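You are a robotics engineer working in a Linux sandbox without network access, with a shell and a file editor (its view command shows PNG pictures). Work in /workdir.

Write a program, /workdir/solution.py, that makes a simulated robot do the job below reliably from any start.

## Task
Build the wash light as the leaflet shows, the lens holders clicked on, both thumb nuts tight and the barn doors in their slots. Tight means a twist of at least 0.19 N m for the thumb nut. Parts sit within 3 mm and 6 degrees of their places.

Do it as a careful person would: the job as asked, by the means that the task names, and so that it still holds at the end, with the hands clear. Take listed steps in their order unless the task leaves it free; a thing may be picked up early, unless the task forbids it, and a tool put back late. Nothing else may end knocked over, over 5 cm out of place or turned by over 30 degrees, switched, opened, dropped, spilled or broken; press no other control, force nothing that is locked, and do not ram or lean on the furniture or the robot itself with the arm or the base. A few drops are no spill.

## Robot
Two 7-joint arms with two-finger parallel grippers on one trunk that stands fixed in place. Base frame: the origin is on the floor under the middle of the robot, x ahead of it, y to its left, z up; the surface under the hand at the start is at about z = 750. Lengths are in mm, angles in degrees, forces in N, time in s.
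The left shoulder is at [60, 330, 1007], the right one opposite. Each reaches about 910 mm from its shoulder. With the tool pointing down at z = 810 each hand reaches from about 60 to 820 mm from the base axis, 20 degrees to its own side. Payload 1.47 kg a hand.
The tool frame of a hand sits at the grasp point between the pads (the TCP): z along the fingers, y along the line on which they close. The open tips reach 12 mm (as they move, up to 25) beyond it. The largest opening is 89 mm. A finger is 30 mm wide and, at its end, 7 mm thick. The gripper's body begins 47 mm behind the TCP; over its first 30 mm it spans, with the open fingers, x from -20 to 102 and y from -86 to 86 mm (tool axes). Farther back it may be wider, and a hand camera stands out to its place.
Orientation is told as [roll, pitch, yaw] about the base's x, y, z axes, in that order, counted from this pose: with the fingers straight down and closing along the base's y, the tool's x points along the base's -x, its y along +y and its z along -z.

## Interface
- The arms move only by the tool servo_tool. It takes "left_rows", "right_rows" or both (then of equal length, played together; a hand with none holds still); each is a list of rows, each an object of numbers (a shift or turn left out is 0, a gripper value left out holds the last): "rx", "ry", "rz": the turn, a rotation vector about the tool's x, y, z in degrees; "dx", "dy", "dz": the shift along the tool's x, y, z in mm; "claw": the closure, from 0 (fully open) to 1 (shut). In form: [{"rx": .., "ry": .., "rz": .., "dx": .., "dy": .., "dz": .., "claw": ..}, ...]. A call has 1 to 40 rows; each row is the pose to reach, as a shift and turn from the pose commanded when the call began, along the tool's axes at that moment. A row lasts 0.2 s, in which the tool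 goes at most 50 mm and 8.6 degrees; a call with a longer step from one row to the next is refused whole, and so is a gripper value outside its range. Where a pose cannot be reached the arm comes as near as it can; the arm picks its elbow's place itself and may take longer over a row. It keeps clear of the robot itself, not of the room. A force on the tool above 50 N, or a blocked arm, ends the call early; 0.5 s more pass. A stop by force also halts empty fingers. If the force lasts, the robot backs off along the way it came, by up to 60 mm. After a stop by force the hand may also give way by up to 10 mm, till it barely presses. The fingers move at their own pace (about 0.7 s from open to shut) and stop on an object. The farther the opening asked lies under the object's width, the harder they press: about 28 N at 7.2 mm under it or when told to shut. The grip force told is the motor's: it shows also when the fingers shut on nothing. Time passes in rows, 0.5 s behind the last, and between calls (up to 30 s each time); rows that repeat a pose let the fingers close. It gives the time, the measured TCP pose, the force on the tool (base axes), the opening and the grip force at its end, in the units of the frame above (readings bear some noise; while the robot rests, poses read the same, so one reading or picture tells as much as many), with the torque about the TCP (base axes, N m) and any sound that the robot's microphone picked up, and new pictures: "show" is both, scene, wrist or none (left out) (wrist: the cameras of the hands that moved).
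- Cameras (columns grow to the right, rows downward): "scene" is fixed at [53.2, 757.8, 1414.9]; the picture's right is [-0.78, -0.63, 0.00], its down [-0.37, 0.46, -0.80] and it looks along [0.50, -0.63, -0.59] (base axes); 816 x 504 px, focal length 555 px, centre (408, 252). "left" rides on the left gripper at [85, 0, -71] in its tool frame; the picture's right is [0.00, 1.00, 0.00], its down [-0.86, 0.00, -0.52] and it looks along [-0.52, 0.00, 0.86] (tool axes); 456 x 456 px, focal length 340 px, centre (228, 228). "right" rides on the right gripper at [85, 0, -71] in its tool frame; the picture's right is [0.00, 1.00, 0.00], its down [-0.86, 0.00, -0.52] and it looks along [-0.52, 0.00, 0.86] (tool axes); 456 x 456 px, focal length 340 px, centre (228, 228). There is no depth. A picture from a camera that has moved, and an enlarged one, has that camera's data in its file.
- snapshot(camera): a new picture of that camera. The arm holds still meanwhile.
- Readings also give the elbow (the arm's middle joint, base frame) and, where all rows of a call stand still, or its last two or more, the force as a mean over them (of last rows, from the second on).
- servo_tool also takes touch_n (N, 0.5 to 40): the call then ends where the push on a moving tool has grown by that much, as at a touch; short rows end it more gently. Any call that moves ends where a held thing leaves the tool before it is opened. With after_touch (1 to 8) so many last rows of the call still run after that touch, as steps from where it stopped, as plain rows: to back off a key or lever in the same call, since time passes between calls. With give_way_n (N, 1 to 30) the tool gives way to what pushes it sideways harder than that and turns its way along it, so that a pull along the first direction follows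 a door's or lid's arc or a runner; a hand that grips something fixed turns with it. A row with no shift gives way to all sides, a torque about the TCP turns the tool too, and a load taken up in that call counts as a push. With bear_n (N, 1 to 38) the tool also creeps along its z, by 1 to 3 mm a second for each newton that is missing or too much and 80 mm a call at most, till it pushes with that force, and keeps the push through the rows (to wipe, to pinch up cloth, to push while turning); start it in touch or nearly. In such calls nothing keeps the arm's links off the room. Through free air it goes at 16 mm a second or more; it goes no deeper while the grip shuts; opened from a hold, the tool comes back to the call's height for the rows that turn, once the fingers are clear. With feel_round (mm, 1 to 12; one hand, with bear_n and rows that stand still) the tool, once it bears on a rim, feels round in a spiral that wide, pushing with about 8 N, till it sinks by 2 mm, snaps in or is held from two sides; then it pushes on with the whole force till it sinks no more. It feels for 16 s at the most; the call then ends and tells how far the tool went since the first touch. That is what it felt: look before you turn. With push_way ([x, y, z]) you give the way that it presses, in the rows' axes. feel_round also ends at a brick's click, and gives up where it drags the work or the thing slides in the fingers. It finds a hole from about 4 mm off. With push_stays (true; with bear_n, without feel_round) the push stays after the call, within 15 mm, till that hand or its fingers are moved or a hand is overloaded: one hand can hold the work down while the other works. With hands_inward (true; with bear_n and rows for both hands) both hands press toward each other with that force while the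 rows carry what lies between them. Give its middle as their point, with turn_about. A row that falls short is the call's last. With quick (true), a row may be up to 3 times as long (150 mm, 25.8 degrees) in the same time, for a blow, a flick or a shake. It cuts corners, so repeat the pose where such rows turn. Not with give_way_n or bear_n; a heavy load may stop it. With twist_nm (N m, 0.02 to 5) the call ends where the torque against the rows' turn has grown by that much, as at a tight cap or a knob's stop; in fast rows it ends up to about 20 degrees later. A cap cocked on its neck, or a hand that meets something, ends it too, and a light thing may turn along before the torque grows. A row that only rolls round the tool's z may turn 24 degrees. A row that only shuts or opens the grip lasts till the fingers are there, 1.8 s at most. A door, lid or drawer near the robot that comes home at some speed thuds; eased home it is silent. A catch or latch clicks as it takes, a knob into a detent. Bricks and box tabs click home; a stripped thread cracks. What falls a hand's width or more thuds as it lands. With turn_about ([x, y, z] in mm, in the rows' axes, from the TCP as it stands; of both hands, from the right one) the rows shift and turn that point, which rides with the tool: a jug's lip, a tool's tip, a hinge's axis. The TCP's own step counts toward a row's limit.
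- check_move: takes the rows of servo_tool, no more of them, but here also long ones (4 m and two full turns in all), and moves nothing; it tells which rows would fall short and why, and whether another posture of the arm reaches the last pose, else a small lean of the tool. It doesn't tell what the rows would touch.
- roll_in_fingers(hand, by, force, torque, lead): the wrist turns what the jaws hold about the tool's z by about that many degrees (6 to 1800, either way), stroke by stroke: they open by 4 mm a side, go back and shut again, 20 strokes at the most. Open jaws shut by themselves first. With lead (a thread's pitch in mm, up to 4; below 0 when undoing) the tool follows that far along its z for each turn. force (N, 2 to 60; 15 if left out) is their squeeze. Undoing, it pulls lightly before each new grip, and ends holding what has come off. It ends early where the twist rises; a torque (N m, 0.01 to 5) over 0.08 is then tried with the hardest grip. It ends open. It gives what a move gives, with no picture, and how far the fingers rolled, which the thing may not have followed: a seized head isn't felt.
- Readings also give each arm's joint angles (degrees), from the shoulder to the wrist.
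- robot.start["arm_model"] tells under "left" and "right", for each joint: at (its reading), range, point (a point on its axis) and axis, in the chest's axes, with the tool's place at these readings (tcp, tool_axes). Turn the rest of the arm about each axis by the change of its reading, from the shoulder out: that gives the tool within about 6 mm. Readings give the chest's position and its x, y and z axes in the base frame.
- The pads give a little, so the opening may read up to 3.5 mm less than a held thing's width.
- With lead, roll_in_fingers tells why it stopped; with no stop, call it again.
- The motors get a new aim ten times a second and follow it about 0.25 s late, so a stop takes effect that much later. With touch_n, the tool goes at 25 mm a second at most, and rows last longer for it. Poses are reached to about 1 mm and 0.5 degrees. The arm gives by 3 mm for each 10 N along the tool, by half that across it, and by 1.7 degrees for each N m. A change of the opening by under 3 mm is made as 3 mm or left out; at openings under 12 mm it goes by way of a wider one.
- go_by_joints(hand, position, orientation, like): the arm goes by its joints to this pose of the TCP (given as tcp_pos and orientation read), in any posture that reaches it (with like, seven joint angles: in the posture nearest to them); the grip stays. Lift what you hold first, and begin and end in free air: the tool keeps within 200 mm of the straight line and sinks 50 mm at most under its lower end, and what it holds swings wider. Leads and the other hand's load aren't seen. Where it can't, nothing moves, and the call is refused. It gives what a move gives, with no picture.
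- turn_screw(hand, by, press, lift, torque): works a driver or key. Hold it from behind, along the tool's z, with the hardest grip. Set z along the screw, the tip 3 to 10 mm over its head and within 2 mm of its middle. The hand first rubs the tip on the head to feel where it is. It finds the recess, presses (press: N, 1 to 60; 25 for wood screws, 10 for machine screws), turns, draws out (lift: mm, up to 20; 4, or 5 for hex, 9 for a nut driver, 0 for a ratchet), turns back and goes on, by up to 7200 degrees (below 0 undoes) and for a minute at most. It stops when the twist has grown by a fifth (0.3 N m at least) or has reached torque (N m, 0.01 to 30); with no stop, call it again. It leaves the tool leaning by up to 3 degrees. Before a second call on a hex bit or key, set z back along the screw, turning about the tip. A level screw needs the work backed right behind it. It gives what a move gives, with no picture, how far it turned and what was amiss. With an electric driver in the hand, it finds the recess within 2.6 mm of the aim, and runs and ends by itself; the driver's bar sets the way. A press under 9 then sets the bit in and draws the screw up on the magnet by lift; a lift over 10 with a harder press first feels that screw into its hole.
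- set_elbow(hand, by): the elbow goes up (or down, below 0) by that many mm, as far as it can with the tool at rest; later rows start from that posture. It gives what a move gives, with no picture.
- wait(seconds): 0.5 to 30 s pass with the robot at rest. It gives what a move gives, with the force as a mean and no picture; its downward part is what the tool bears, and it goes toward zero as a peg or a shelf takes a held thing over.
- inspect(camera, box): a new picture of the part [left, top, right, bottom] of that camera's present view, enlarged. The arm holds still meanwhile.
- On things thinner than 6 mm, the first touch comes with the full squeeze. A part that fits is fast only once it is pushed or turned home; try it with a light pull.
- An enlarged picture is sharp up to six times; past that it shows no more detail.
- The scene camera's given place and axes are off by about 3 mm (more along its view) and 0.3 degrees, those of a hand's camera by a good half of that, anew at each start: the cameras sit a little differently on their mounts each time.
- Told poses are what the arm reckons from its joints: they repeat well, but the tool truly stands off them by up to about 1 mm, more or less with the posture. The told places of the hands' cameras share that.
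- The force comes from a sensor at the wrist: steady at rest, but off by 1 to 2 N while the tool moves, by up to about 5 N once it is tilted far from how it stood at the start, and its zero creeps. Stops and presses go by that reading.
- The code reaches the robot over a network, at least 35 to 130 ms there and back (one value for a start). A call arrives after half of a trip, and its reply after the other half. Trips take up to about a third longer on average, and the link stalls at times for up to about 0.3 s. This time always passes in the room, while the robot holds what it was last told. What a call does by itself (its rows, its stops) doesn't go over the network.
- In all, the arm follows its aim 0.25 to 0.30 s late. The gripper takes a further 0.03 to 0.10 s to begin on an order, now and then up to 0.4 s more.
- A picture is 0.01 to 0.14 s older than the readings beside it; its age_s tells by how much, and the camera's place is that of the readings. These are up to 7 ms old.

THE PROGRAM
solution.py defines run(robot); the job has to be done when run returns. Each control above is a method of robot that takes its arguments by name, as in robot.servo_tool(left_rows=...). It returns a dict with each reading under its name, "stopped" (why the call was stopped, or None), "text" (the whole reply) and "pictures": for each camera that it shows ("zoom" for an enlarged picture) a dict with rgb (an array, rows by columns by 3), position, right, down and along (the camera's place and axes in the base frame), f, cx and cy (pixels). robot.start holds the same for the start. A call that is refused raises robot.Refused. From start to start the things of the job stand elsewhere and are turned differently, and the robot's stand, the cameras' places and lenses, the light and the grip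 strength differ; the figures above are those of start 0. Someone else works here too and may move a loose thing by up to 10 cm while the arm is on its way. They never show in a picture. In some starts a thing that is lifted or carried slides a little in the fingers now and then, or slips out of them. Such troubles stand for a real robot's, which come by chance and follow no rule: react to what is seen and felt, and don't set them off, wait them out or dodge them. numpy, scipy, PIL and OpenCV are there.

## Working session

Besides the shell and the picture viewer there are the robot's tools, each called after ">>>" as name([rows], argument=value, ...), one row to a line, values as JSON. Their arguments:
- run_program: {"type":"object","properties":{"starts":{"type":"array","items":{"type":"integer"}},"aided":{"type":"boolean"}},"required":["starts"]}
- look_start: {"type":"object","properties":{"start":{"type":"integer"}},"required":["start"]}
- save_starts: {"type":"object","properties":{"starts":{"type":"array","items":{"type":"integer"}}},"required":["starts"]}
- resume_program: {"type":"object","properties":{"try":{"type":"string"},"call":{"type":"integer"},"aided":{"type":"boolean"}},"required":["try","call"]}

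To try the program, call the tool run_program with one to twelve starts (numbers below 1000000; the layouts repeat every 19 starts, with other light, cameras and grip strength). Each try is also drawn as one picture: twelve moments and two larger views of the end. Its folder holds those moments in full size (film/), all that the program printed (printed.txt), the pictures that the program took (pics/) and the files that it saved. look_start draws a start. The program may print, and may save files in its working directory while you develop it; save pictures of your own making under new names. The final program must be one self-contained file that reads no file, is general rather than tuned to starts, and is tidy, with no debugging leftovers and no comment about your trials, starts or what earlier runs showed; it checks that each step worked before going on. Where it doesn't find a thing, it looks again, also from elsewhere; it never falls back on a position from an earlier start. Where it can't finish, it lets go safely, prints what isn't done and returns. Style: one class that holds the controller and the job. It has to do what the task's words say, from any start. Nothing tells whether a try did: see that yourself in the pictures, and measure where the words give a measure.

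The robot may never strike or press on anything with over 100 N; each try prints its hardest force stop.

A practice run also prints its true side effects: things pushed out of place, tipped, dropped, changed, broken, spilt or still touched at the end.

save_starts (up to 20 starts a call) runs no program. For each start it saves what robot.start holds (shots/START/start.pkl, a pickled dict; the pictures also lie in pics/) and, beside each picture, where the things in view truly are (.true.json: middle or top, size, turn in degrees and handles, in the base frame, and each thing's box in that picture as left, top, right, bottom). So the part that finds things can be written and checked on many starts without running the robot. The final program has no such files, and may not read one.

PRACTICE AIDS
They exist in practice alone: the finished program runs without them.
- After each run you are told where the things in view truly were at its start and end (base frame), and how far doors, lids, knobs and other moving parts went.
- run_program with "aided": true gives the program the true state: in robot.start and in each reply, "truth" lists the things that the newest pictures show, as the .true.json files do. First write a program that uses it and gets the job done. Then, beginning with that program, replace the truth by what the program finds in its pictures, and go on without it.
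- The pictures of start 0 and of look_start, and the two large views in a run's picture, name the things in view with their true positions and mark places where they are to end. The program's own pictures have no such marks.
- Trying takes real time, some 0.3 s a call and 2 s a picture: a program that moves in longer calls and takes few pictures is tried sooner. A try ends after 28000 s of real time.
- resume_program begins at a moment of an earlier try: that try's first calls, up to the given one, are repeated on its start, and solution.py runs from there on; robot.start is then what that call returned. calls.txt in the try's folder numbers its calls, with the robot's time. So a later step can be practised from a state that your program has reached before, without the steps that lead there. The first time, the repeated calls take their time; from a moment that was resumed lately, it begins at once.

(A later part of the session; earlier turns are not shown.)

```bash
cd /workdir; cat src/d_find.py src/e_hand.py
```

```text
# ---------------------------------------------------------------- finding things by colour

def ramp(value, zero, one):
    return np.clip((value - zero) / (one - zero), 0, 1)


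def bench_colour(smooth):
    """The colour of the green bench top in a picture, or None if it shows too little of it."""
    red, green, blue = smooth.reshape(-1, 3)[::7].T
    bench = (green > 1.2 * red) & (green > 0.9 * blue) & (blue > red) & (green > 40)
    return np.median(np.c_[red, green, blue][bench], 0) if bench.mean() > 0.04 else None


def colours(view):
    """How far each pixel is of each colour, judged against the bench top."""
    if view.colours is None:
        red, green, blue = np.moveaxis(view.smooth / view.bench * [0.69, 1.0, 0.87], 2, 0).astype(np.float32) + 0.02
        dark = ramp(np.maximum(red, green), 0.5, 0.33)
        bare = ramp(green / red, 1.17, 1.3) * ramp(blue / green, 1.25, 1.1) * ramp(green, 0.2, 0.35)
        brown = ramp(green / red, 0.8, 0.7)
        grey = ramp(green / red, 1.27, 1.15) * ramp(blue / red, 0.7, 0.85) * ramp(red, 0.35, 0.55)
        pale = grey * ramp(red, 0.7, 1.0)
        view.colours = dict(dark=dark, bare=bare, brown=brown, grey=grey, pale=pale, dim=(1 - pale) * (1 - bare),
                            blue=ramp(blue / green, 1.3, 1.6),
                            brass=ramp(blue / green, 0.72, 0.58) * ramp(green / red, 0.58, 0.68))
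    return view.colours


def plan_view(views, colour, z, corner, shape, cell):
    """A map (rows along x) of a colour on a level plane; steep views count most."""
    total, weights = np.zeros(shape, np.float32), np.full(shape, 1e-3, np.float32)
    xs, ys = corner[0] + cell * np.arange(shape[0])[:, None], corner[1] + cell * np.arange(shape[1])
    for view in views:
        lens = np.array([[view.f, 0, view.centre[0] - 0.5], [0, view.f, view.centre[1] - 0.5], [0, 0, 1]])
        plane = np.array([[0, cell, corner[0]], [cell, 0, corner[1]], [0, 0, z], [0, 0, 1]])
        warp = lens @ inverse(view.camera)[:3] @ plane
        seen = cv2.warpPerspective(np.dstack([colours(view)[colour], view.open]), warp, shape[::-1],
                                   flags=cv2.INTER_LINEAR | cv2.WARP_INVERSE_MAP)
        eye, along = view.camera[:3, 3], view.camera[:3, 2]
        ahead = (xs - eye[0]) * along[0] + (ys - eye[1]) * along[1] + (z - eye[2]) * along[2] > 0
        weight = seen[..., 1] * ahead / (1 + ((xs - eye[0]) ** 2 + (ys - eye[1]) ** 2) / (eye[2] - z) ** 2) ** 3
        total += weight * seen[..., 0]
        weights += weight
    return total / weights


def matches(kind, views, floor, middle, half, count):
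    """Where in a region of a level floor a kind's pattern shows best: (score, frame), best first."""
    size = max(abs(points).max() for _, _, points in kind.pattern)
    cell = 2.0 if size < 40 else 3.0
    rim = int(1.5 * size / cell) + 2
    rows, columns = (int(2 * h / cell) for h in half)
    corner = np.subtract(middle[:2], half)
    maps = [plan_view(views, colour, floor + z, corner - rim * cell, (rows + 2 * rim, columns + 2 * rim), cell)
            for colour, z, _ in kind.pattern]
    best, turns = np.zeros((rows, columns), np.float32), np.zeros((rows, columns))
    for turn in range(0, 360, 5) if size >= 40 else (0,):
        score = 1.0
        for chart, (_, _, points) in zip(maps, kind.pattern):
            cells = np.rint(points @ pose(yaw=turn)[:2, :2].T / cell).astype(int) + rim
            score = score * sum(chart[i:i + rows, j:j + columns] for i, j in cells) / len(cells)
        turns[score > best] = turn
        best = np.maximum(best, score)
    best **= 2 / len(maps)
    peaks = np.argwhere((best == ndimage.maximum_filter(best, int(size / cell) * 2 + 1)) & (best > 0.15))
    found = [(float(best[i, j]), pose([*(corner + cell * np.array([i, j])), floor], turns[i, j])) for i, j in peaks]
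    return sorted(found, key=lambda match: -match[0])[:count]


def nudged(frame, x):
    """A frame shifted by two or three numbers and, with a fourth, turned about its own upright."""
    x = np.r_[x, 0, 0]
    return shifted(frame, x[:3]) @ pose(yaw=x[3])


def measure(kind, frame, views, spread=4.0, blockers=()):
    """Fit a thing that stands near this frame: the best fit of the views that see it most steeply."""
    top = apply(frame, (0, 0, kind.model[0].high))
    views = [view for view in views if sample(view.open, project(view, top[None, None])[0])[0, 0] > 0.5] or views
    views = sorted(views, key=lambda view: apart(view.camera[:3, 3], top))[:3]
    spreads = (spread, spread) if kind.model[0].form == "disc" else (spread, spread, 0.4, spread * 0.6)
    fits = [fit(kind.model, [view], lambda x, _: nudged(frame, x), spreads, blockers, reach=2.5 * spread + 2)
            for view in views]
    return max(fits, key=lambda found: found.support * min(found.count, 40))


def with_yoke(frame, views):
    """The housing's frame, turned so that its y axis points to the yoke."""
    def seen_through(side):
        pixels = [(view, project(view, apply(side, YOKE)[None])[0]) for view in views]
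        return max(np.mean(sample(colours(view)["bare"] * view.open, at)) for view, at in pixels)

    return min((frame, frame @ pose(yaw=180)), key=seen_through)


# ---------------------------------------------------------------- the hands' shape and reach

DOWN = np.diag([-1.0, 1.0, -1.0, 1.0])
SHOULDERS = {"left": np.array([60.0, 330.0, 1007.0]), "right": np.array([60.0, -330.0, 1007.0])}
SIDES = {"left": 1, "right": -1}


def tool(xyz, yaw, lean=0.0):
    """A pose of the tool; a lean above zero lifts the side of its camera."""
    return pose(xyz, yaw, lean) @ DOWN


def closure(opening):
    return float(np.interp(opening, (0, 17.8, 36, 48.6, 61.9, 88.9), (1, 0.8, 0.6, 0.45, 0.3, 0)))


def tip_depth(opening):
    """How far the fingertips reach beyond the TCP."""
    return np.sqrt(55 ** 2 - ((opening - 18) / 2) ** 2) - 29.7


def fingers(opening):
    """Pads, their ribs and their links, in the tool frame."""
    tip, inner = tip_depth(opening), opening / 2
    return [block(half_x, half_y, low, high, (0, side * (inner + half_y)))
            for side in (-1, 1) for half_x, half_y, low, high in
            ((15, 3.5, tip - 42, tip), (13, 6.5, tip - 42, tip - 10), (16, 13, -60, tip - 36))]


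def finger_mask(view, tcp, opening):
    """1 where a hand camera's picture is free of its own fingers and of its border."""
    mask = np.zeros(view.smooth.shape[:2], np.float32)
    mask[3:-3, 3:-3] = 1
    for box in fingers(opening):
        corners = [(box.x + x * box.a, box.y + y * box.b, z) for x in (-1, 1) for y in (-1, 1)
                   for z in (box.low, box.high)]
        hull = cv2.convexHull(np.rint(project(view, apply(tcp, corners))[0]).astype(np.int32))
        cv2.fillConvexPoly(mask, hull, 0)
        cv2.polylines(mask, [hull], True, 0, 5)
    return mask


def underside(opening):
    """Points (tool frame) that span the hand's lower faces, with a margin under the body."""
    points = [np.c_[grid(np.linspace(-box.a, box.a, 7), np.linspace(-box.b, box.b, 3) + box.y), [box.high] * 21]
              for box in fingers(opening)]
    for xs, z in ((np.linspace(-22, 104, 16), -41), (np.linspace(-55, 115, 12), -72)):
        plan = grid(xs, np.linspace(-86, 86, 21))
        points.append(np.c_[plan, np.full(len(plan), z)])
    return np.vstack(points)


def hull_points(solid):
    """Points round the foot and the top of each piece of a solid."""
    return [np.vstack([np.c_[plan, np.full(len(plan), z)] for z in (piece.low, piece.high)])
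            for piece in solid for plan in [perimeter(piece, 4)[0]]]


def grip_on(kind, lean):
    """The tool's pose in the frame of a part that it holds with this lean."""
    slope, tip = np.radians(lean), tip_depth(kind.width)
    floor = PLATE if kind is COVER else 0
    tips = max(kind.tips, floor + 2.5 + 15 * abs(np.sin(slope)))
    return tool((0, 0, tips + 5 / np.cos(slope)), 0, lean) @ pose((0, 0, 5 - tip))


def between(start, goal, share):
    """The pose at this share of the straight way from one pose to another."""
    turn = Rotation.from_matrix(start[:3, :3].T @ goal[:3, :3]).as_rotvec()
    frame = shifted(start, share * (goal[:3, 3] - start[:3, 3]))
    frame[:3, :3] = start[:3, :3] @ Rotation.from_rotvec(share * turn).as_matrix()
    return frame


def difference(start, goal):
    """Shift (mm) and turn (degrees) from one pose to another, along the axes of the first."""
    change = inverse(start) @ goal
    return change[:3, 3], Rotation.from_matrix(change[:3, :3]).as_rotvec(degrees=True)


def spare_reach(hand, frame):
    """How much farther the arm could stretch at this pose of its tool."""
    axis = frame[:3, 2]
    arm = frame[:3, 3] - 247 * axis - SHOULDERS[hand]
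    along = arm @ axis
    return 649 - np.hypot(np.linalg.norm(arm - along * axis) - 76, along)


def bearing(hand, frame):
    x, y, _ = frame[:3, 3] - SHOULDERS[hand]
    return np.degrees(np.arctan2(y, x))


def wrist_turn(hand, frame):
    """About how far the last joint is from the middle of its range."""
    return wrap(heading(frame) - bearing(hand, frame) - 180)


def within_reach(hand, frame, spare=10.0):
    """The pose, drawn toward the shoulder as far as it must be."""
    inward = -pose(yaw=bearing(hand, frame))[:3, 0]
    for _ in range(60):
        if spare_reach(hand, frame) >= spare:
            break
        frame = shifted(frame, 3 * inward)
    return frame


def sweep(hand, start, goal):
    """Poses from start to goal that swing about the shoulder and keep the last joint in range."""
    ends = [(apart(frame[:3, 3], SHOULDERS[hand]), bearing(hand, frame), wrist_turn(hand, frame), frame[2, 3])
            for frame in (start, goal)]
    leans = [pose(yaw=-heading(frame)) @ shifted(frame, -frame[:3, 3]) for frame in (start, goal)]
    turned = abs(ends[1][1] + ends[1][2] - ends[0][1] - ends[0][2])
    count = int(max(apart(start[:3, 3], goal[:3, 3]) / 25, turned / 7.5)) + 1
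    path = []
    for share in np.linspace(0, 1, count + 1):
        radius, way, turn, z = np.multiply(ends[0], 1 - share) + np.multiply(ends[1], share)
        x, y, _ = SHOULDERS[hand] + radius * pose(yaw=way)[:3, 0]
        path.append(pose((x, y, z), way + turn + 180) @ between(*leans, share))
    return path


# ---------------------------------------------------------------- a map of heights

CELL, CORNER, SHAPE = 2.0, np.array([0.0, -800.0]), (550, 800)
MARGINS = (2, 4, 6, 10, 14)


def cells(points):
    index = np.rint((np.asarray(points)[..., :2] - CORNER) / CELL).astype(int)
    return np.clip(index[..., 0], 0, SHAPE[0] - 1), np.clip(index[..., 1], 0, SHAPE[1] - 1)


def grown(chart, margin):
    size = 2 * int(margin / CELL) + 1
    return cv2.dilate(chart, cv2.getStructuringElement(cv2.MORPH_ELLIPSE, (size, size)))


def thing_of(kind, frame, base=None):
    """A thing that stands on the bench, or on the housing or the rack as its base."""
    return SimpleNamespace(kind=kind, frame=frame, base=base)


def with_things(heights, things):
    """A map of heights with the solids of these things added."""
    heights = heights.copy()
    for thing in things:
        for points in hull_points(thing.kind.solid):
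            points, mask = apply(thing.frame, points), np.zeros(SHAPE, np.uint8)
            cv2.fillConvexPoly(mask, cv2.convexHull(np.stack(cells(points)[::-1], 1).astype(np.int32)), 1)
            heights[mask > 0] = np.maximum(heights[mask > 0], points[:, 2].max())
    return heights


def backdrop(views, floor, things):
    """The bench's free top, and the heights of what stands behind it: a bin, the leaning leaflet."""
    bare = (plan_view(views, "bare", floor, CORNER, SHAPE, CELL) > 0.25).astype(np.float32)
    taken = with_things(np.zeros(SHAPE, np.float32), things) > 0
    top = (ndimage.binary_opening(bare > 0, iterations=3) | taken).astype(np.float32)
    top, rows = ndimage.binary_fill_holes(grown(1 - grown(top, 36), 36) == 0), np.arange(SHAPE[0])[:, None]
    foot = np.maximum.accumulate(rows * top)
    heights = np.clip((rows - foot) * CELL * 1.45, 0, 270) * (foot > 0)
    blue = ndimage.binary_opening(plan_view(views, "blue", floor, CORNER, SHAPE, CELL) > 0.4, iterations=5)
    heights = np.maximum(heights, 135 * grown(blue.astype(np.float32), 8))
    return top, (floor + heights).astype(np.float32)
```

```bash
cd /workdir; cat src/f_robot.py
```

```text
# ---------------------------------------------------------------- the controller and the job

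class Setback(Exception):
    """A step did not work; it can be tried again."""


class WashLight:
    SURVEY = ((300, 160, 1100, 10, 0), (560, 170, 1100, 10, 0), (700, 230, 1090, 165, 20),
              (600, 360, 1100, 60, 0), (330, 330, 1100, 70, 0))
    BENCH = (530, 50), (380, 620)
    LEANS = (0, 8, -8, 16, -16, 24, 32)
    LOOK = 65.0
    TORQUE = 0.28
    PATIENCE = 8

    def __init__(self, robot):
        self.robot, self.readings = robot, dict(robot.start)
        self.mounts = {hand: inverse(self.tcp(hand)) @ camera_of(robot.start["pictures"][hand]) for hand in SIDES}
        self.bench = {hand: np.array([80.0, 118.0, 102.0]) for hand in SIDES}
        self.floor = 750.0
        self.top, self.ground = None, np.full(SHAPE, self.floor, np.float32)
        self.housing = self.rack = self.held = self.strayed = None
        self.loose, self.built, self.shunned, self.mistaken, self.slack, self.sounds = [], [], [], [], [], []
        self.steps = [list(step) for step in STEPS]
        self.parked = set()

    # ------------------------------------------------------------ readings and moves

    def call(self, control, **arguments):
        try:
            reply = getattr(self.robot, control)(**arguments)
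        except self.robot.Refused as refusal:
            raise Setback(f"a move was refused: {refusal}") from refusal
        self.readings.update(reply)
        self.sounds += [sound for sound in ("snap", "click", "pop", "crack") if sound in str(reply.get("heard"))]
        return reply

    def tcp(self, hand):
        roll, pitch, yaw = self.readings[hand + "_orientation"]
        return pose(self.readings[hand + "_tcp_pos"], yaw, pitch, roll) @ DOWN

    def opening(self, hand):
        return self.readings[hand + "_grip_width"]

    def holds(self, hand):
        return self.held is not None and self.held.hand == hand

    def play(self, hand, rows, **options):
        """Run rows; a part that has left the fingers meanwhile is a setback."""
        reply = self.call("servo_tool", **{hand + "_rows": rows}, **options)
        if self.holds(hand) and (abs(self.opening(hand) - self.held.width) > min(3.0, 0.6 * self.held.width)):
            self.strayed, self.held = thing_of(self.held.kind, self.tcp(hand) @ self.held.frame), None
            raise Setback("it slipped out of the fingers")
        return reply

    def move(self, hand, goals, step=40.0, opening=None, **options):
        """Go straight through these poses; tells whether the move was stopped."""
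        poses, here, turned = [], self.tcp(hand), 0.0
        for goal in goals:
            shift, turn = (np.linalg.norm(part) for part in difference(here, goal))
            count = int(max(shift / step, turn / 7.6)) + 1
            poses += [between(here, goal, (i + 1) / count) for i in range(count)]
            here, turned = goal, turned + turn
        size = 20 if turned > 150 else 40
        grip = {} if opening is None else {"claw": closure(opening)}
        for first in range(0, len(poses), size):
            if first and np.linalg.norm(difference(self.tcp(hand), poses[first - 1])[0]) > 8:
                return True
            rows = [dict(zip(("dx", "dy", "dz", "rx", "ry", "rz"), map(float, np.r_[difference(self.tcp(hand), goal)])),
                         **grip) for goal in poses[first:first + size]]
            if self.play(hand, rows, **options)["stopped"]:
                return True
        return False

    def rise(self, hand, by, step=30.0):
        path = [within_reach(hand, shifted(self.tcp(hand), (0, 0, by * share)), 2) for share in (0.4, 1)]
        self.move(hand, path, step)

    def set_fingers(self, hand, opening):
        return self.call("servo_tool", **{hand + "_rows": [{"claw": closure(opening)}]})

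    def bear(self, hand, force, rows, **options):
        """Push straight down with this force for so many rows."""
        down = [float(value) for value in -self.tcp(hand)[2, :3]]
        reply = self.play(hand, [{"dz": 0.0}] * rows, bear_n=force, push_way=down, **options)
        self.log(hand, "bear %s %s" % (force, options), reply)  #DEV
        return reply

    def ease(self, hand):
        """Take the push off, so that the arm does not spring when the fingers open."""
        if self.readings[hand + "_wrist_force"][2] > 4:
            self.bear(hand, 1.5, 6, give_way_n=1)

    def release(self, hand):
        self.ease(hand)
        width, self.held = self.held.width, None
        self.set_fingers(hand, width + 8)
        self.rise(hand, 45, 9.0)

    def travel(self, hand, goal, opening=None):
        """Go to a pose through free air, no higher than needed to clear what stands on the way."""
        self.park(next(other for other in SIDES if other != hand))
        self.parked.discard(hand)
        self.swing(hand, goal, opening)

    def swing(self, hand, goal, opening=None):
        if not self.holds(hand):
            self.straighten(hand, 55)
        path = sweep(hand, self.tcp(hand), goal)
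        points = underside(self.opening(hand))
        if opening is not None:
            points = np.vstack([points, underside(opening)])
        if self.holds(hand):
            points = np.vstack([points, apply(self.held.frame, np.vstack(hull_points(self.held.kind.solid)))])
        heights = grown(self.heights(), 24)
        needed = [frame[2, 3] + 14 + np.max(heights[cells(placed)] - placed[:, 2])
                  for frame in path for placed in [apply(frame, points)]]
        needed = ndimage.maximum_filter1d(np.maximum(needed, [frame[2, 3] for frame in path]), 3)
        needed = np.minimum(np.maximum.accumulate(needed), np.maximum.accumulate(needed[::-1])[::-1])
        path = [within_reach(hand, shifted(frame, (0, 0, z - frame[2, 3]))) for frame, z in zip(path, needed)]
        stopped = self.move(hand, [path[0], *path, path[-1], goal], 30.0 if self.holds(hand) else 40.0, opening)
        if not stopped and self.at(hand, goal, 12.0) and not self.at(hand, goal, 2.0):
            self.move(hand, [goal])
        if stopped or not self.at(hand, goal, 4.0):
            self.shunned.append((hand, goal))
            self.straighten(hand, 20)
            raise Setback("the arm does not get there")

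    def at(self, hand, goal, tolerance):
        shift, turn = difference(self.tcp(hand), goal)
        return np.linalg.norm(shift) < tolerance and np.linalg.norm(turn) < tolerance / 2

    def straighten(self, hand, twist):
        """If the arm is twisted by more than this, bring its elbow back over the line to the hand."""
        joints, side = self.readings[hand + "_joint angles"], SIDES[hand]
        if abs(joints[2]) < twist:
            return
        lack = self.floor + 240 + 60 * self.holds(hand) - self.tcp(hand)[2, 3]
        if lack > 0:
            self.rise(hand, lack, 40.0)
        here = self.tcp(hand)
        like = [-side * bearing(hand, here), 10, 0, joints[3], 0, 70, side * wrist_turn(hand, here)]
        with contextlib.suppress(Setback):
            self.call("go_by_joints", hand=hand, position=list(self.readings[hand + "_tcp_pos"]),
                      orientation=list(self.readings[hand + "_orientation"]), like=[float(angle) for angle in like])

    def park(self, hand):
        if hand not in self.parked:
            self.swing(hand, tool((290, 560 * SIDES[hand], 1040), 110 * SIDES[hand]))
            self.straighten(hand, 30)
            self.parked.add(hand)

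    # ------------------------------------------------------------ looking

    def look(self, hand):
        """A picture of a hand's camera, taken when the arm has come to rest."""
        picture = self.play(hand, [{"dz": 0.0}], show="wrist")["pictures"][hand]
        smooth = cv2.GaussianBlur(np.asarray(picture["rgb"], np.float32), (0, 0), 0.6)
        bench = bench_colour(smooth)
        self.bench[hand] = self.bench[hand] if bench is None else bench
        view = SimpleNamespace(hand=hand, tcp=self.tcp(hand), camera=self.tcp(hand) @ self.mounts[hand],
                               f=picture["f"], centre=np.array([picture["cx"], picture["cy"]]), smooth=smooth,
                               bench=self.bench[hand], colours=None)
        view.open = finger_mask(view, view.tcp, self.opening(hand))
        return view

    def look_from(self, hand, goal):
        self.travel(hand, goal, 89)
        return self.look(hand)

    def lookouts(self):
        """Hands and poses whose pictures cover the whole bench."""
        return [(hand, tool((x, side * y, z), side * yaw, lean))
                for hand, side in SIDES.items() for x, y, z, yaw, lean in self.SURVEY]

    def lookouts_over(self, spot, height, turns, hand=None):
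        """A hand and poses from which it sees a spot from several sides."""
        hand = hand or max(SIDES, key=lambda name: 60 * (name not in self.parked) - apart(spot, SHOULDERS[name]))
        over = within_reach(hand, tool((spot[0], spot[1], self.floor + height), 0), 25)
        turns = sorted(turns, key=lambda turn: -turn * wrist_turn(hand, self.tcp(hand)))
        return [(hand, tool(over[:3, 3], bearing(hand, over) + 180 + turn)) for turn in turns]

    def calibrate(self, hand):
        """Find how the camera truly sits on its hand by looking at the housing from four sides."""
        lookouts = self.lookouts_over(self.housing[:3, 3], BOARD + 130, (-140, -50, 40, 130), hand)
        views = [self.look_from(*lookout) for lookout in lookouts]
        housing = self.find_big(HOUSING, views, self.housing[:3, 3], (130, 130))
        if housing is None:
            raise Setback("the housing is not where it was")

        def place(x, view):
            return view.camera @ inverse(view.camera @ pose(x[4:7], *x[7:10])) @ nudged(housing, x[:4])

        found = fit(HOUSING.model, views, place, (3, 3, 0.4, 1, 2.2, 2.2, 2.2, 0.17, 0.17, 0.17), gap=2.5)
        print("calib", hand, found.x.round(2), round(found.support, 2))  #DEV
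        if found.support < 0.7:
            raise Setback("the housing looks different from side to side")
        self.mounts[hand] = self.mounts[hand] @ pose(found.x[4:7], *found.x[7:10])
        self.housing = nudged(housing, found.x[:4])
        return views

    def find_big(self, kind, views, middle, half, height=0.0):
        """The frame of the housing, the cover or the rack, or None."""
        for _, frame in matches(kind, views, self.floor + height, middle, half, 3):
            doors = [(thing.kind.model, frame @ inverse(self.rack) @ thing.frame) for thing in self.on(kind)
                     if kind is RACK]
            found = measure(kind, frame, views, blockers=doors)
            if found.support > 0.55:
                return shifted(found.frame, (0, 0, -found.x[2]))
        return None

    def find_small(self, kind, views, middle, half):
        """Note the parts of a kind that stand free on the bench and are not known yet."""
        heights = with_things(self.ground, self.things())
        found = []
        for score, frame in matches(kind, views, self.floor, middle, half, 10):
            if (score > 0.35 and heights[cells(frame[:3, 3])] < self.floor + 5
                    and not any(thing.kind is kind and apart(thing.frame[:3, 3], frame[:3, 3]) < 8
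                                for thing in self.mistaken)):
                fitted = measure(kind, frame, views)
                if fitted.support > 0.45 and score + fitted.support > 1.05:
                    found.append((score + fitted.support, fitted.frame))
        found.sort(key=lambda match: -match[0])
        self.loose += [thing_of(kind, frame) for _, frame in found[:self.unseen(kind)]]

    def find(self, kind, views, middle, half):
        """Look for a thing in these pictures and note it; tells whether it was found."""
        if kind is HOUSING:
            covered = any(part is COVER for part, _ in self.built)
            frame = self.find_big(COVER if covered else HOUSING, views, middle, half, COVER_FOOT * covered)
            if frame is not None:
                frame = frame @ pose((0, 0, -COVER_FOOT * covered))
                self.shift(HOUSING, frame @ pose(yaw=180 * (abs(wrap(heading(frame) - heading(self.housing))) > 90)))
            return frame is not None
        if kind is RACK:
            frame = self.find_big(RACK, views, middle, half)
            if frame is not None:
                self.shift(RACK, frame)
            return frame is not None
        if kind is COVER:
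            frame = self.find_big(COVER, views, middle, half)
            self.loose += [] if frame is None else [thing_of(COVER, frame)]
        elif not is_door(kind):
            self.find_small(kind, views, middle, half)
        return not self.unseen(kind)

    def search(self, kind, spot):
        """Look for a thing round the spot where it was last, then over the whole bench."""
        views = []
        print("  search", kind.name, np.round(spot))  #DEV
        for lookout in self.lookouts_over(spot, 290, (-120, 0, 120)) + self.lookouts():
            views.append(self.look_from(*lookout))
            if self.find(kind, views, *((spot, (170, 170)) if len(views) < 3 else self.BENCH)):
                return
        self.mistaken = []
        raise Setback(f"the {kind.name} is not to be seen")

    def take_stock(self):
        """Find the housing, set the cameras right on it, and find all the parts."""
        views = [self.look_from(*lookout) for lookout in self.lookouts()]
        self.housing = self.find_big(HOUSING, views, *self.BENCH)
        if self.housing is None:
            raise Setback("the housing is not to be seen")
        close = [view for hand in reversed(SIDES) for view in self.calibrate(hand)]
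        for view in views + close:
            view.camera = view.tcp @ self.mounts[view.hand]
        self.housing = with_yoke(self.housing, close)
        self.rack = pose()
        self.loose = [thing_of(door, pose((0, y, RACK_FLOOR)), RACK) for door, y in RACKED]
        if not self.find(RACK, views, *self.BENCH):
            self.search(RACK, self.housing[:3, 3])
        self.find(COVER, views, *self.BENCH)
        self.top, self.ground = backdrop(views, self.floor, self.things())
        for kind in (HOLDER, LENS, SPACER, NUT):
            self.find(kind, views, *self.BENCH)
        print("stock", [(t.kind.name[-6:], *t.frame[:2, 3].round().astype(int).tolist()) for t in self.loose])  #DEV

    # ------------------------------------------------------------ what is known of the bench

    def unseen(self, kind):
        """How many parts of a kind are still wanted and not found."""
        return (sum(wanted is kind for step in self.steps for wanted, _ in step)
                - sum(thing.kind is kind for thing in self.loose))

    def on(self, base):
        return [thing for thing in self.loose if thing.base is base]

    def shift(self, base, frame):
        """Note that the housing or the rack stands at this frame, with what is on it."""
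        change = frame @ inverse(self.rack if base is RACK else self.housing)
        for thing in self.on(base):
            thing.frame = change @ thing.frame
        self.rack, self.housing = (frame, self.housing) if base is RACK else (self.rack, frame)

    def forget(self, thing):
        self.loose = [other for other in self.loose if other is not thing]

    def things(self):
        """All that stands on the bench."""
        things = [thing_of(kind, frame) for kind, frame in ((HOUSING, self.housing), (RACK, self.rack))
                  if frame is not None]
        return things + self.loose + [thing_of(kind, self.housing @ seat) for kind, seat in self.built]

    def heights(self, without=None):
        return with_things(self.ground, [thing for thing in self.things() if thing is not without])

    def charts(self, without=None):
        heights = self.heights(without)
        return [grown(heights, margin) for margin in MARGINS]

    # ------------------------------------------------------------ choosing how to hold a part

    def rate(self, hand, goal, points, charts, lift):
        """How good a pose of the tool is for working; below -100 if it will not do."""
        spare = min(spare_reach(hand, goal), spare_reach(hand, shifted(goal, (0, 0, lift))))
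        turn, radius = abs(wrist_turn(hand, goal)), apart(goal[:3, 3], SHOULDERS[hand])
        if spare < 7 or turn > 155:
            return -1000.0
        placed = apply(goal, points)
        index = cells(placed)
        room = sum(bool(np.all(placed[:, 2] > chart[index])) for chart in charts)
        shunned = sum(name == hand and apart(frame[:3, 3], goal[:3, 3]) < 30
                      and abs(wrap(heading(frame) - heading(goal))) < 50 for name, frame in self.shunned)
        if room == 0:
            return -1000.0
        return (3 * np.sqrt(room) - max(0, 40 - spare) / 15 - max(0, 300 - radius) / 25
                - max(0, turn - 120) / 25 - 5 * shunned)

    def put_poses(self, hand, kind, seat, grip, charts):
        """For each turn of the grip about the seat's upright, how good the tool's pose is."""
        points, rated = underside(kind.width + 8), {}
        inward = self.housing[:2, 3] - seat[:2, 3]
        for turn in kind.turns:
            goal = seat @ pose((0, 0, kind.stop), turn) @ grip
            sight = goal[:2, 0] @ inward / max(np.linalg.norm(inward), 20)
            rated[turn] = self.rate(hand, goal, points, charts, kind.entry - kind.stop + 25) + 1.2 * sight
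        return rated

    def choose(self, kind, seat):
        """The best part, hand, grip and turns for filling a seat; with no seat, for picking up."""
        options, puts, seat_charts = [], {}, self.charts()
        things = [thing for thing in self.loose if thing.kind is kind]
        for thing in [thing for thing in things if thing.base is HOUSING] or things:
            charts, points = self.charts(thing), underside(kind.opening)
            for hand, lean in itertools.product(SIDES, self.LEANS):
                grip = grip_on(kind, lean)
                if (hand, lean) not in puts:
                    puts[hand, lean] = (dict.fromkeys(kind.turns, 0.0) if seat is None
                                        else self.put_poses(hand, kind, seat, grip, seat_charts))
                for turn in kind.turns:
                    put = max(((turn + more) % 360 for more in kind.symmetry), key=puts[hand, lean].get)
                    goal = thing.frame @ pose(yaw=turn) @ grip
                    score = (self.rate(hand, goal, points, charts, self.LOOK) + puts[hand, lean][put]
                             - abs(lean) / 5 - 0.5 * (hand in self.parked)
                             - abs(wrap(heading(goal) - heading(self.tcp(hand)))) / 400)
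                    if score > -100:
                        options.append(SimpleNamespace(score=score, thing=thing, hand=hand, grip=grip, lean=lean,
                                                       turn=turn, put=put))
        return max(options, key=lambda option: option.score, default=None)

    def free_place(self, hand):
        """A clear place on the bench for the held part, if possible one that both hands reach."""
        kind, grip = self.held.kind, inverse(self.held.frame)
        room = CELL * ndimage.distance_transform_edt(self.top & (self.heights() < self.floor + 1))
        size = max(np.hypot(piece.a, piece.b * (piece.form == "block")) for piece in kind.solid)
        charts, points, options = self.charts(), underside(kind.opening), []
        for x, y in grid(range(260, 760, 20), range(-500, 501, 20)):
            if room[cells((x, y))] > size + 12:
                spare = min(spare_reach(name, tool((x, y, self.floor + 100), 0)) for name in SIDES)
                options.append((min(room[cells((x, y))] - size, 45) + min(spare, 50) / 2
                                - apart((x, y), self.housing[:3, 3]) / 20, x, y))
        for _, x, y in sorted(options, reverse=True):
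            rated = {turn: self.rate(hand, pose((x, y, self.floor), turn) @ grip, points, charts, 45)
                     for turn in ANY_TURN}
            if max(rated.values()) > 0:
                return pose((x, y, self.floor), max(rated, key=rated.get))
        raise Setback("there is no room to put it down")
```

```bash
cd /workdir; cat src/g_job.py; cat dev_tail.py build.py
```

```text
    # ------------------------------------------------------------ measuring from close by

    def measure_rack(self, view):
        doors = [(thing.kind.model, thing.frame) for thing in self.on(RACK)]
        found = measure(RACK, self.rack, [view], 2.0, doors)
        print("  rack", found.x.round(1), round(found.support, 2), found.count)  #DEV
        if found.support < 0.6 or found.count < 30:
            self.strayed = thing_of(RACK, self.rack)
            raise Setback("the rack is not where it was")
        self.shift(RACK, shifted(found.frame, (0, 0, self.floor - found.frame[2, 3])))

    def measure_work(self, view, spread=2.0):
        """Fit the housing with what is built on it."""
        model, screens = list(HOUSING.model), [(thing.kind.model, thing.frame) for thing in self.on(HOUSING)]
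        for kind, seat in self.built:
            if kind is COVER:
                model, screens = raised(COVER.model, seat), []
            elif kind is HOLDER:
                model += raised(HOLDER.model, seat)
            else:
                screens.append((kind.model, self.housing @ seat))
        if self.holds(view.hand):
            screens.append((self.held.kind.model, view.tcp @ self.held.frame))
        level = shifted(self.housing, (0, 0, self.floor - self.housing[2, 3]))
        found = fit(model, [view], lambda x, _: nudged(level, x), (spread, spread, 0.7, spread / 2), screens,
                    reach=2.5 * spread + 2)
        print("  work", found.x.round(2), round(found.support, 2), found.count, found.error.round(2))  #DEV
        if found.support < 0.62 or found.count < 40:
            self.strayed = thing_of(HOUSING, self.housing)
            raise Setback("the housing is not where it was")
        self.shift(HOUSING, found.frame)

    def measure_loose(self, view, thing):
        """Measure a part that waits to be picked up."""
        if thing.base is RACK:
            return self.measure_rack(view)
        if is_door(thing.kind):
            return self.measure_work(view)
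        found = measure(thing.kind, thing.frame, [view], 3.0)
        print("  spot", found.x.round(1), round(found.support, 2), found.count)  #DEV
        if found.support < 0.62 or found.count < 20:
            self.forget(thing)
            self.mistaken.append(thing)
            self.strayed = thing
            raise Setback("it is not where it was")
        thing.frame = found.frame

    def measure_held(self, view):
        """Find how the part sits between the fingers."""
        held = self.held
        if is_door(held.kind):
            return
        pivot = pose((0, 0, tip_depth(held.width) - 5))

        def place(x, _):
            return view.tcp @ pivot @ pose(x[:3], x[5], x[3], x[4]) @ inverse(pivot) @ held.frame

        spread = (1.5, 0.5, 1.5, 1.5, 0.5, 1.5) if held.kind is COVER else (1.5, 0.5, 1.2, 0.3, 0.01, 0.01)
        found = fit(held.kind.model, [view], place, spread, reach=7.0, gap=1.0)
        print("  held", found.x.round(2), round(found.support, 2), found.count)  #DEV
        if found.support > 0.6:
            held.frame = inverse(view.tcp) @ found.frame

    def measure_placed(self, view, kind, seat):
        """How far a part stands off its seat (x, y, z), or None if it is not to be seen near it."""
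        frame = self.housing @ seat
        screens = [(other.model, self.housing @ place) for other, place in self.built
                   if other is not HOLDER and not np.allclose(place, seat)]
        spread = (0.8, 0.8, 2.5) + ((0.5, 1.5) if is_door(kind) else (0.3, 0.01))
        found = fit(kind.model, [view], lambda x, _: nudged(frame, x[:4]) @ pose(roll=x[4]), spread, screens, reach=9.0)
        print("  placed", found.x.round(2), round(found.support, 2), found.count, found.error.round(2))  #DEV
        return found.x[:3] if found.support > 0.5 and found.count > 15 else None

    # ------------------------------------------------------------ picking up and putting down

    def fetch(self, choice):
        hand, thing, kind = choice.hand, choice.thing, choice.thing.kind
        grip = pose(yaw=choice.turn) @ choice.grip
        self.travel(hand, shifted(thing.frame @ grip, (0, 0, self.LOOK)), kind.opening)
        self.measure_loose(self.look(hand), thing)
        goal = thing.frame @ grip
        if self.move(hand, [shifted(goal, (0, 0, 35)), goal], 5.0, touch_n=6):
            self.shunned.append((hand, goal))
            raise Setback("the fingers met something on their way down")
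        self.measure_loose(self.look(hand), thing)
        if not self.at(hand, thing.frame @ grip, 4.0):
            raise Setback("the fingers are not round it")
        self.set_fingers(hand, 0)
        self.log(hand, "grip")  #DEV
        self.forget(thing)
        if abs(self.opening(hand) - kind.width) > min(3.0, 0.6 * kind.width):
            self.set_fingers(hand, kind.opening)
            self.strayed = thing
            raise Setback("the fingers did not get it")
        frame = inverse(self.tcp(hand)) @ thing.frame
        frame[1, 3] = 0
        self.held = SimpleNamespace(hand=hand, kind=kind, frame=frame, width=self.opening(hand), base=thing.base,
                                    origin=inverse(self.rack) @ thing.frame if thing.base is RACK else thing.frame)
        self.rise(hand, 25, 6.0)

    def carrying(self, place, height):
        """The tool's pose with which the held part is at this height over a place."""
        return shifted(place @ inverse(self.held.frame), (0, 0, height))

    def height_over(self, hand, place):
        return (self.tcp(hand) @ self.held.frame)[2, 3] - place[2, 3]

    def lower(self, hand, place, entry, stop):
        """Lower the held part from above its entry till it touches or is this high over its place."""
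        self.move(hand, [self.carrying(place, entry + 4)], 4.0)
        if apart(self.tcp(hand)[:3, 3], self.carrying(place, 0)[:3, 3]) > 0.6:
            self.move(hand, [self.carrying(place, entry + 3)])
        self.move(hand, [self.carrying(place, stop)], 1.5, touch_n=4)
        self.log(hand, "down %.1f off %s" % (self.height_over(hand, place), (inverse(place) @ self.tcp(hand) @ self.held.frame)[:2, 3].round(1)))  #DEV

    def feel_in(self, hand, place):
        """Bring the held part into its hole or onto its stud; tells whether it went in."""
        kind = self.held.kind
        self.lower(hand, place, kind.entry, kind.stop - (0 if kind is SPACER else 2))
        for force, rows, options in ((5, 4, dict(give_way_n=1)), (8, 10, dict(feel_round=3)), (8, 10, dict(feel_round=6))):
            if self.height_over(hand, place) < kind.entered:
                break
            self.bear(hand, force, rows, **options)
        print("  end %.1f" % self.height_over(hand, place))  #DEV
        return self.height_over(hand, place) < kind.entered

    def put_down(self, anew=False):
        """Put the held part back where it came from, or at a new place on the bench."""
        held, hand = self.held, self.held.hand
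        if held.base is RACK:
            self.travel(hand, self.carrying(self.rack @ held.origin, 70))
            self.measure_rack(self.look(hand))
            place = self.rack @ held.origin
            self.move(hand, [self.carrying(place, 25)], 10.0, touch_n=6)
            if not self.feel_in(hand, place):
                raise Setback("the door does not go back into the rack")
        else:
            place = self.free_place(hand) if anew or held.base is HOUSING else held.origin
            self.travel(hand, self.carrying(place, 25))
            self.lower(hand, place, 10, -10)
            place = shifted(place, np.r_[(self.tcp(hand) @ held.frame - place)[:2, 3], 0])
        self.release(hand)
        self.loose.append(thing_of(held.kind, place, RACK if held.base is RACK else None))

    # ------------------------------------------------------------ building a part in

    def install(self, hand, seat):
        """Carry the held part to its seat and set it in."""
        kind = self.held.kind
        for _ in range(2):
            self.travel(hand, self.carrying(self.housing @ seat, kind.entry + 14))
            view = self.look(hand)
            self.measure_held(view)
            if kind is not COVER:
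                self.measure_work(view)
            if self.click_on(hand, self.housing @ seat) if kind is HOLDER else self.feel_in(hand, self.housing @ seat):
                return
            self.ease(hand)
            self.rise(hand, 20, 5.0)
        raise Setback("it does not go in")

    def click_on(self, hand, place):
        """Push the held lens holder onto its LED; tells whether it clicked or at least sits on it."""
        self.sounds = []
        self.lower(hand, place, HOLDER.entry, -1.5)
        for rows, options in ((7, dict(give_way_n=2)), (10, dict(feel_round=3))):
            if not self.clicked():
                self.bear(hand, 19, rows, **options)
        return self.clicked() or self.height_over(hand, place) < HOLDER.entered

    def clicked(self):
        return self.sounds[-1:] in (["snap"], ["click"])

    def press_home(self, hand, seat):
        """Press with the fingertips on a lens holder that sits on its LED and has not clicked."""
        yaw = heading(self.tcp(hand))
        for force in (24, 32):
            top = tool(apply(self.housing @ seat, (0, 0, 20 + tip_depth(22))), yaw)
            self.travel(hand, shifted(top, (0, 0, 18)), 22)
            self.move(hand, [shifted(top, (0, 0, -2))], 2.0, touch_n=4)
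            self.bear(hand, force, 10, give_way_n=2)
            self.ease(hand)
            self.rise(hand, 45, 9.0)
            if self.clicked():
                return

    def draw_near(self, hand):
        """With the cover's knob still in the fingers, slide the work into the arms' reach if it is not."""
        spots = np.vstack([np.c_[STUDS, [160] * 2], np.c_[np.array(SOCKETS)[:, :2], [195] * 4]])
        outline = np.vstack(hull_points(HOUSING.solid + COVER.solid))
        others = grown(with_things(self.ground, self.loose + [thing_of(RACK, self.rack)]), 8) > self.floor + 5

        def lacks(frame):
            return [max(0, 14 - max(spare_reach(name, tool(spot, 0)) for name in SIDES)) for spot in apply(frame, spots)]

        def cost(way):
            blocked = any(others[cells(apply(shifted(self.housing, way * share), outline))].any() for share in (0.5, 1))
            return 5 * sum(lacks(shifted(self.housing, way))) + np.linalg.norm(way) + 1000 * (blocked and way.any())

        if not any(lacks(self.housing)[:2]) and all(self.choose(kind, self.housing @ seat) for kind, seat in self.steps[-1]):
            return
        way = min((np.r_[step, 0] for radius in (0, 14, 22, 30, 38) for step in ring(radius, 24)), key=cost)
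        print("  draw", way.round(), cost(way), cost(way * 0))  #DEV
        if way.any():
            self.move(hand, [shifted(self.tcp(hand), way)], 2.5, touch_n=20)
            self.bear(hand, 1.5, 5, give_way_n=1)
            self.shift(HOUSING, shifted(self.housing, np.r_[(self.tcp(hand) @ self.held.frame - self.housing)[:2, 3], 0]))

    def check(self, hand, kind, seat):
        """See that the part just let go is in its seat."""
        self.strayed = thing_of(kind, self.housing @ seat)
        if is_door(kind):
            yaw = min((heading(self.tcp(hand)) + turn for turn in (-60, 60)),
                      key=lambda yaw: abs(wrap(yaw - bearing(hand, self.tcp(hand)) - 180)))
            self.travel(hand, within_reach(hand, tool(apply(self.housing @ seat, (0, 0, 135)), yaw), 20), 89)
        view = self.look(hand)
        if kind is COVER:
            found = measure(COVER, self.housing @ seat, [view], 3.0)
            print("  cover", found.x.round(2), round(found.support, 2), found.count)  #DEV
            if found.support > 0.6:
                self.shift(HOUSING, found.frame @ inverse(seat))
        off = self.measure_placed(view, kind, seat)
        if kind is HOLDER and off is not None and not self.clicked():
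            self.press_home(hand, seat)
        if kind is HOLDER and self.clicked():
            self.strayed = None
            return
        if off is None:
            raise Setback("it is not in its place")
        self.strayed = None
        if kind is HOLDER or np.hypot(*off[:2]) > 2.5 or off[2] > (NUT.entry if kind is NUT else 3.0):
            self.loose.append(thing_of(kind, shifted(self.housing @ seat, off), HOUSING))
            raise Setback("it does not sit right")

    def tighten(self, seat):
        """Turn a thumb nut down till it is tight."""
        def grip(turn, tips):
            return self.housing @ seat @ tool((0, 0, tips + tip_depth(NUT.width)), turn)

        charts, points = self.charts(), underside(NUT.opening)
        points = points[points[:, 2] < 0]
        rated = {(hand, turn): self.rate(hand, grip(turn, 14), points, charts, 25) - 0.5 * (hand in self.parked)
                 + 1.2 * grip(turn, 0)[:2, 0] @ (self.housing - self.housing @ seat)[:2, 3] / 60
                 for hand in SIDES for turn in ANY_TURN}
        hand, turn = max(rated, key=rated.get)
        if rated[hand, turn] < -100:
            raise Setback("no hand reaches it upright")
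        self.travel(hand, within_reach(hand, grip(turn, 45), 5), NUT.opening)
        view = self.look(hand)
        self.measure_work(view)
        off = self.measure_placed(view, NUT, seat)
        if off is not None and off[2] > THREAD + 2.5:
            print("  nut is high")  #DEV
        self.move(hand, [grip(turn, 28), grip(turn, 14)], 3.0, touch_n=6)
        for _ in range(5):
            reply = self.call("roll_in_fingers", hand=hand, by=1080, lead=0.5, torque=self.TORQUE)
            self.log(hand, "roll", reply)  #DEV
            if reply["stopped"]:
                break
            self.move(hand, [grip(heading(self.tcp(hand)) - heading(self.housing), 14)], 3.0, touch_n=6)
        self.rise(hand, 32, 8.0)
        self.travel(hand, within_reach(hand, grip(turn, 45), 5), NUT.opening)
        view = self.look(hand)
        self.measure_work(view, 4.0)
        off = self.measure_placed(view, NUT, seat)
        if "twist" not in str(reply["stopped"]) or off is None or off[2] > 2.2:
            raise Setback("it is not tight")

    # ------------------------------------------------------------ the job

    def next_part(self):
        """Build in one part of the leaflet's present step: the one that is hardest to reach."""
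        step = next(step for step in self.steps if step)
        for kind, _ in step:
            if self.unseen(kind):
                self.search(kind, self.housing[:3, 3])
        choices = [self.choose(kind, self.housing @ seat) for kind, seat in step]
        index = min(range(len(step)), key=lambda i: choices[i].score if choices[i] else -100)
        (kind, seat), choice = step[index], choices[index]
        if choice is None:
            return self.hand_on(kind)
        print(len(self.built), kind.name, choice.hand, choice.thing.frame[:2, 3].round(), choice.lean, choice.turn, choice.put)  #DEV
        hand, turned = choice.hand, seat @ pose(yaw=choice.put - choice.turn)
        if kind is COVER:
            self.travel(hand, shifted(self.housing @ seat @ pose(yaw=choice.put) @ choice.grip, (0, 0, 30)))
            self.measure_work(self.look(hand))
        self.fetch(choice)
        self.install(hand, turned)
        if kind is COVER:
            self.draw_near(hand)
        self.release(hand)
        self.check(hand, kind, seat)
        self.built.append(step.pop(index))
        self.slack += [seat] if kind is NUT else []

    def hand_on(self, kind):
        """Move a part that no hand can both take and set in to a better place on the bench."""
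        choice = None if is_door(kind) else self.choose(kind, None)
        if choice is None:
            raise Setback(f"no hand can bring the {kind.name} to its place")
        self.fetch(choice)
        self.put_down(anew=True)
        raise Setback("it had to be handed on")

    def advance(self):
        """Do the next thing that is due."""
        if self.top is None:
            self.take_stock()
        elif self.strayed and (self.strayed.kind is HOUSING or self.strayed.kind is RACK or self.unseen(self.strayed.kind)):
            if self.held and self.held.kind is COVER:
                self.put_down()
            self.search(self.strayed.kind, self.strayed.frame[:3, 3])
        elif self.held:
            self.put_down()
        elif self.slack:
            self.tighten(self.slack[0])
            self.slack.pop(0)
        else:
            self.next_part()
        self.strayed = None

    def build(self):
        setbacks, progress = 0, None
        while (any(self.steps) or self.slack) and setbacks < self.PATIENCE:
            if progress != (len(self.built), len(self.slack)):
                setbacks, progress = 0, (len(self.built), len(self.slack))
                self.mark()  #DEV
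            try:
                self.advance()
            except Setback as setback:
                print(f"Trying again: {setback}.")
                setbacks += 1
                self.back_off()
        self.finish()

    def back_off(self):
        """After a setback, get the working hand out of the work."""
        for hand in SIDES:
            if hand not in self.parked and self.tcp(hand)[2, 3] < self.floor + 200:
                with contextlib.suppress(Setback):
                    self.ease(hand)
                    self.rise(hand, 45, 9.0)

    def finish(self):
        """Let go of what is held, draw both hands back and say what is left undone."""
        for _ in range(2):
            with contextlib.suppress(Setback):
                if self.held:
                    self.put_down()
            with contextlib.suppress(Setback):
                for hand in SIDES:
                    self.park(hand)
        undone = [f"{kind.name} not built in" for step in self.steps for kind, _ in step]
        undone += ["thumb nut not tight"] * len(self.slack)
        print("Not done: " + ", ".join(undone) if undone else "The wash light is built.")


def run(robot):
    WashLight(robot).build()


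import pickle, base64, time, traceback
np.set_printoptions(precision=2, suppress=True, linewidth=200)
KINDS = {k.name: k for k in (HOUSING, COVER, RACK, HOLDER, LENS, SPACER, NUT, SHORT_DOOR, LONG_DOOR)}
_call = WashLight.call
def call(self, control, **a):
    self.n = getattr(self, "n", 0) + 1
    r = _call(self, control, **a)
    if (r.get("stopped") or r.get("heard")) and control != "roll_in_fingers" and "bear_n" not in a and ("touch_n" not in a or r.get("heard") or "force on the tool changed" not in r["stopped"]):
        print("   [%d] %s stopped=%s heard=%s" % (self.n, control, r.get("stopped"), r.get("heard")))
    LOG.append((self.n, control, a, slim(r)))
    return r
LOG = []
def slim(r):
    r = dict(r)
    r.pop("truth", None)
    r["pictures"] = {c: {k: v for k, v in p.items() if k != "rgb"} for c, p in (r.get("pictures") or {}).items()}
    return r
WashLight.call = call
def log(self, hand, tag, reply=None):
    o = self.readings
    extra = ""
    if reply:
        extra = " ".join(l for l in reply["text"].split("\n") if not (l.split(":")[0].split("_", 1)[-1] in ("tcp_pos", "orientation", "wrist_force", "ft_torque", "grip_width", "grip_force", "joint angles", "elbow", "mean force") or l.startswith(("clock", "chest", "left joints allow", "right joints allow", "stops so far"))))
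    print("  [%d]" % self.n, tag, o[hand + "_tcp_pos"], "F", o[hand + "_wrist_force"], "w", o[hand + "_grip_width"], "j", np.round(o[hand + "_joint angles"]).astype(int), extra.replace("the commanded pose is now the measured one", "").replace("tool went since the first touch", "")[:200])
WashLight.log = log
def mark(self):
    if self.top is None:
        return
    state = dict(mounts=self.mounts, housing=self.housing, rack=self.rack, parked=self.parked, floor=self.floor,
                 loose=[(t.kind.name, t.frame, t.base and t.base.name) for t in self.loose], slack=self.slack, built=[(k.name, f) for k, f in self.built], steps=[[(k.name, f) for k, f in st] for st in self.steps], n=getattr(self, "n", 0),
                 top=self.top, ground=self.ground.astype(np.int16))
    import zlib
    open("state_%02d%s.pkl" % (len(self.built), "s" * len(self.slack)), "wb").write(zlib.compress(pickle.dumps(state)))
    print("mark", len(self.built), "call", state["n"], "t", self.readings["clock"])
WashLight.mark = mark
def restore(w, blob):
    import zlib
    s = pickle.loads(zlib.decompress(base64.b64decode(blob)))
    w.mounts, w.housing, w.rack, w.parked, w.floor, w.top, w.n = s["mounts"], s["housing"], s["rack"], s["parked"], s["floor"], s["top"], s["n"]
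    w.ground = s["ground"].astype(np.float32)
    w.loose = [thing_of(KINDS[n], f, KINDS.get(b)) for n, f, b in s["loose"]]
    w.slack = s["slack"]
    w.built = [(KINDS[n], f) for n, f in s["built"]]
    w.steps = [[(KINDS[n], f) for n, f in st] for st in s["steps"]]
def run(robot):
    if STATE and not robot.start.get("pictures", {}).get("left") or STATE and not robot.start["pictures"].get("right"):
        robot.start["pictures"] = {h: dict(right=[1, 0, 0], down=[0, 1, 0], along=[0, 0, 1], position=[0, 0, 0]) for h in SIDES}
    w = WashLight(robot)
    LOG.append((0, "start", STATE, slim(robot.start)))
    if STATE:
        restore(w, STATE)
    try:
        EXPERIMENT(w)
    except Exception:
        print(traceback.format_exc()[-1200:])
    pickle.dump(LOG, open("log.pkl", "wb"))
def EXPERIMENT(w):
    w.build()
"""python3 build.py final | dev [state file] [experiment file]"""
import sys,glob,base64,re
src=''.join(open(f).read() for f in sorted(glob.glob('/workdir/src/*.py')))
if sys.argv[1]=='final':
    src=''.join(l for l in src.splitlines(True) if '#DEV' not in l)
else:
    src+=open('/workdir/dev_tail.py').read()
    st=[a for a in sys.argv[2:] if a.endswith('.pkl')]
    src+='STATE=%r\n'%(base64.b64encode(open(st[0],'rb').read()).decode() if st else None)
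    for a in sys.argv[2:]:
        if a.endswith('.py'):src+=open(a).read()
open('/workdir/solution.py','w').write(src);compile(src,'s','exec');print(len(src.splitlines()),'lines')
```

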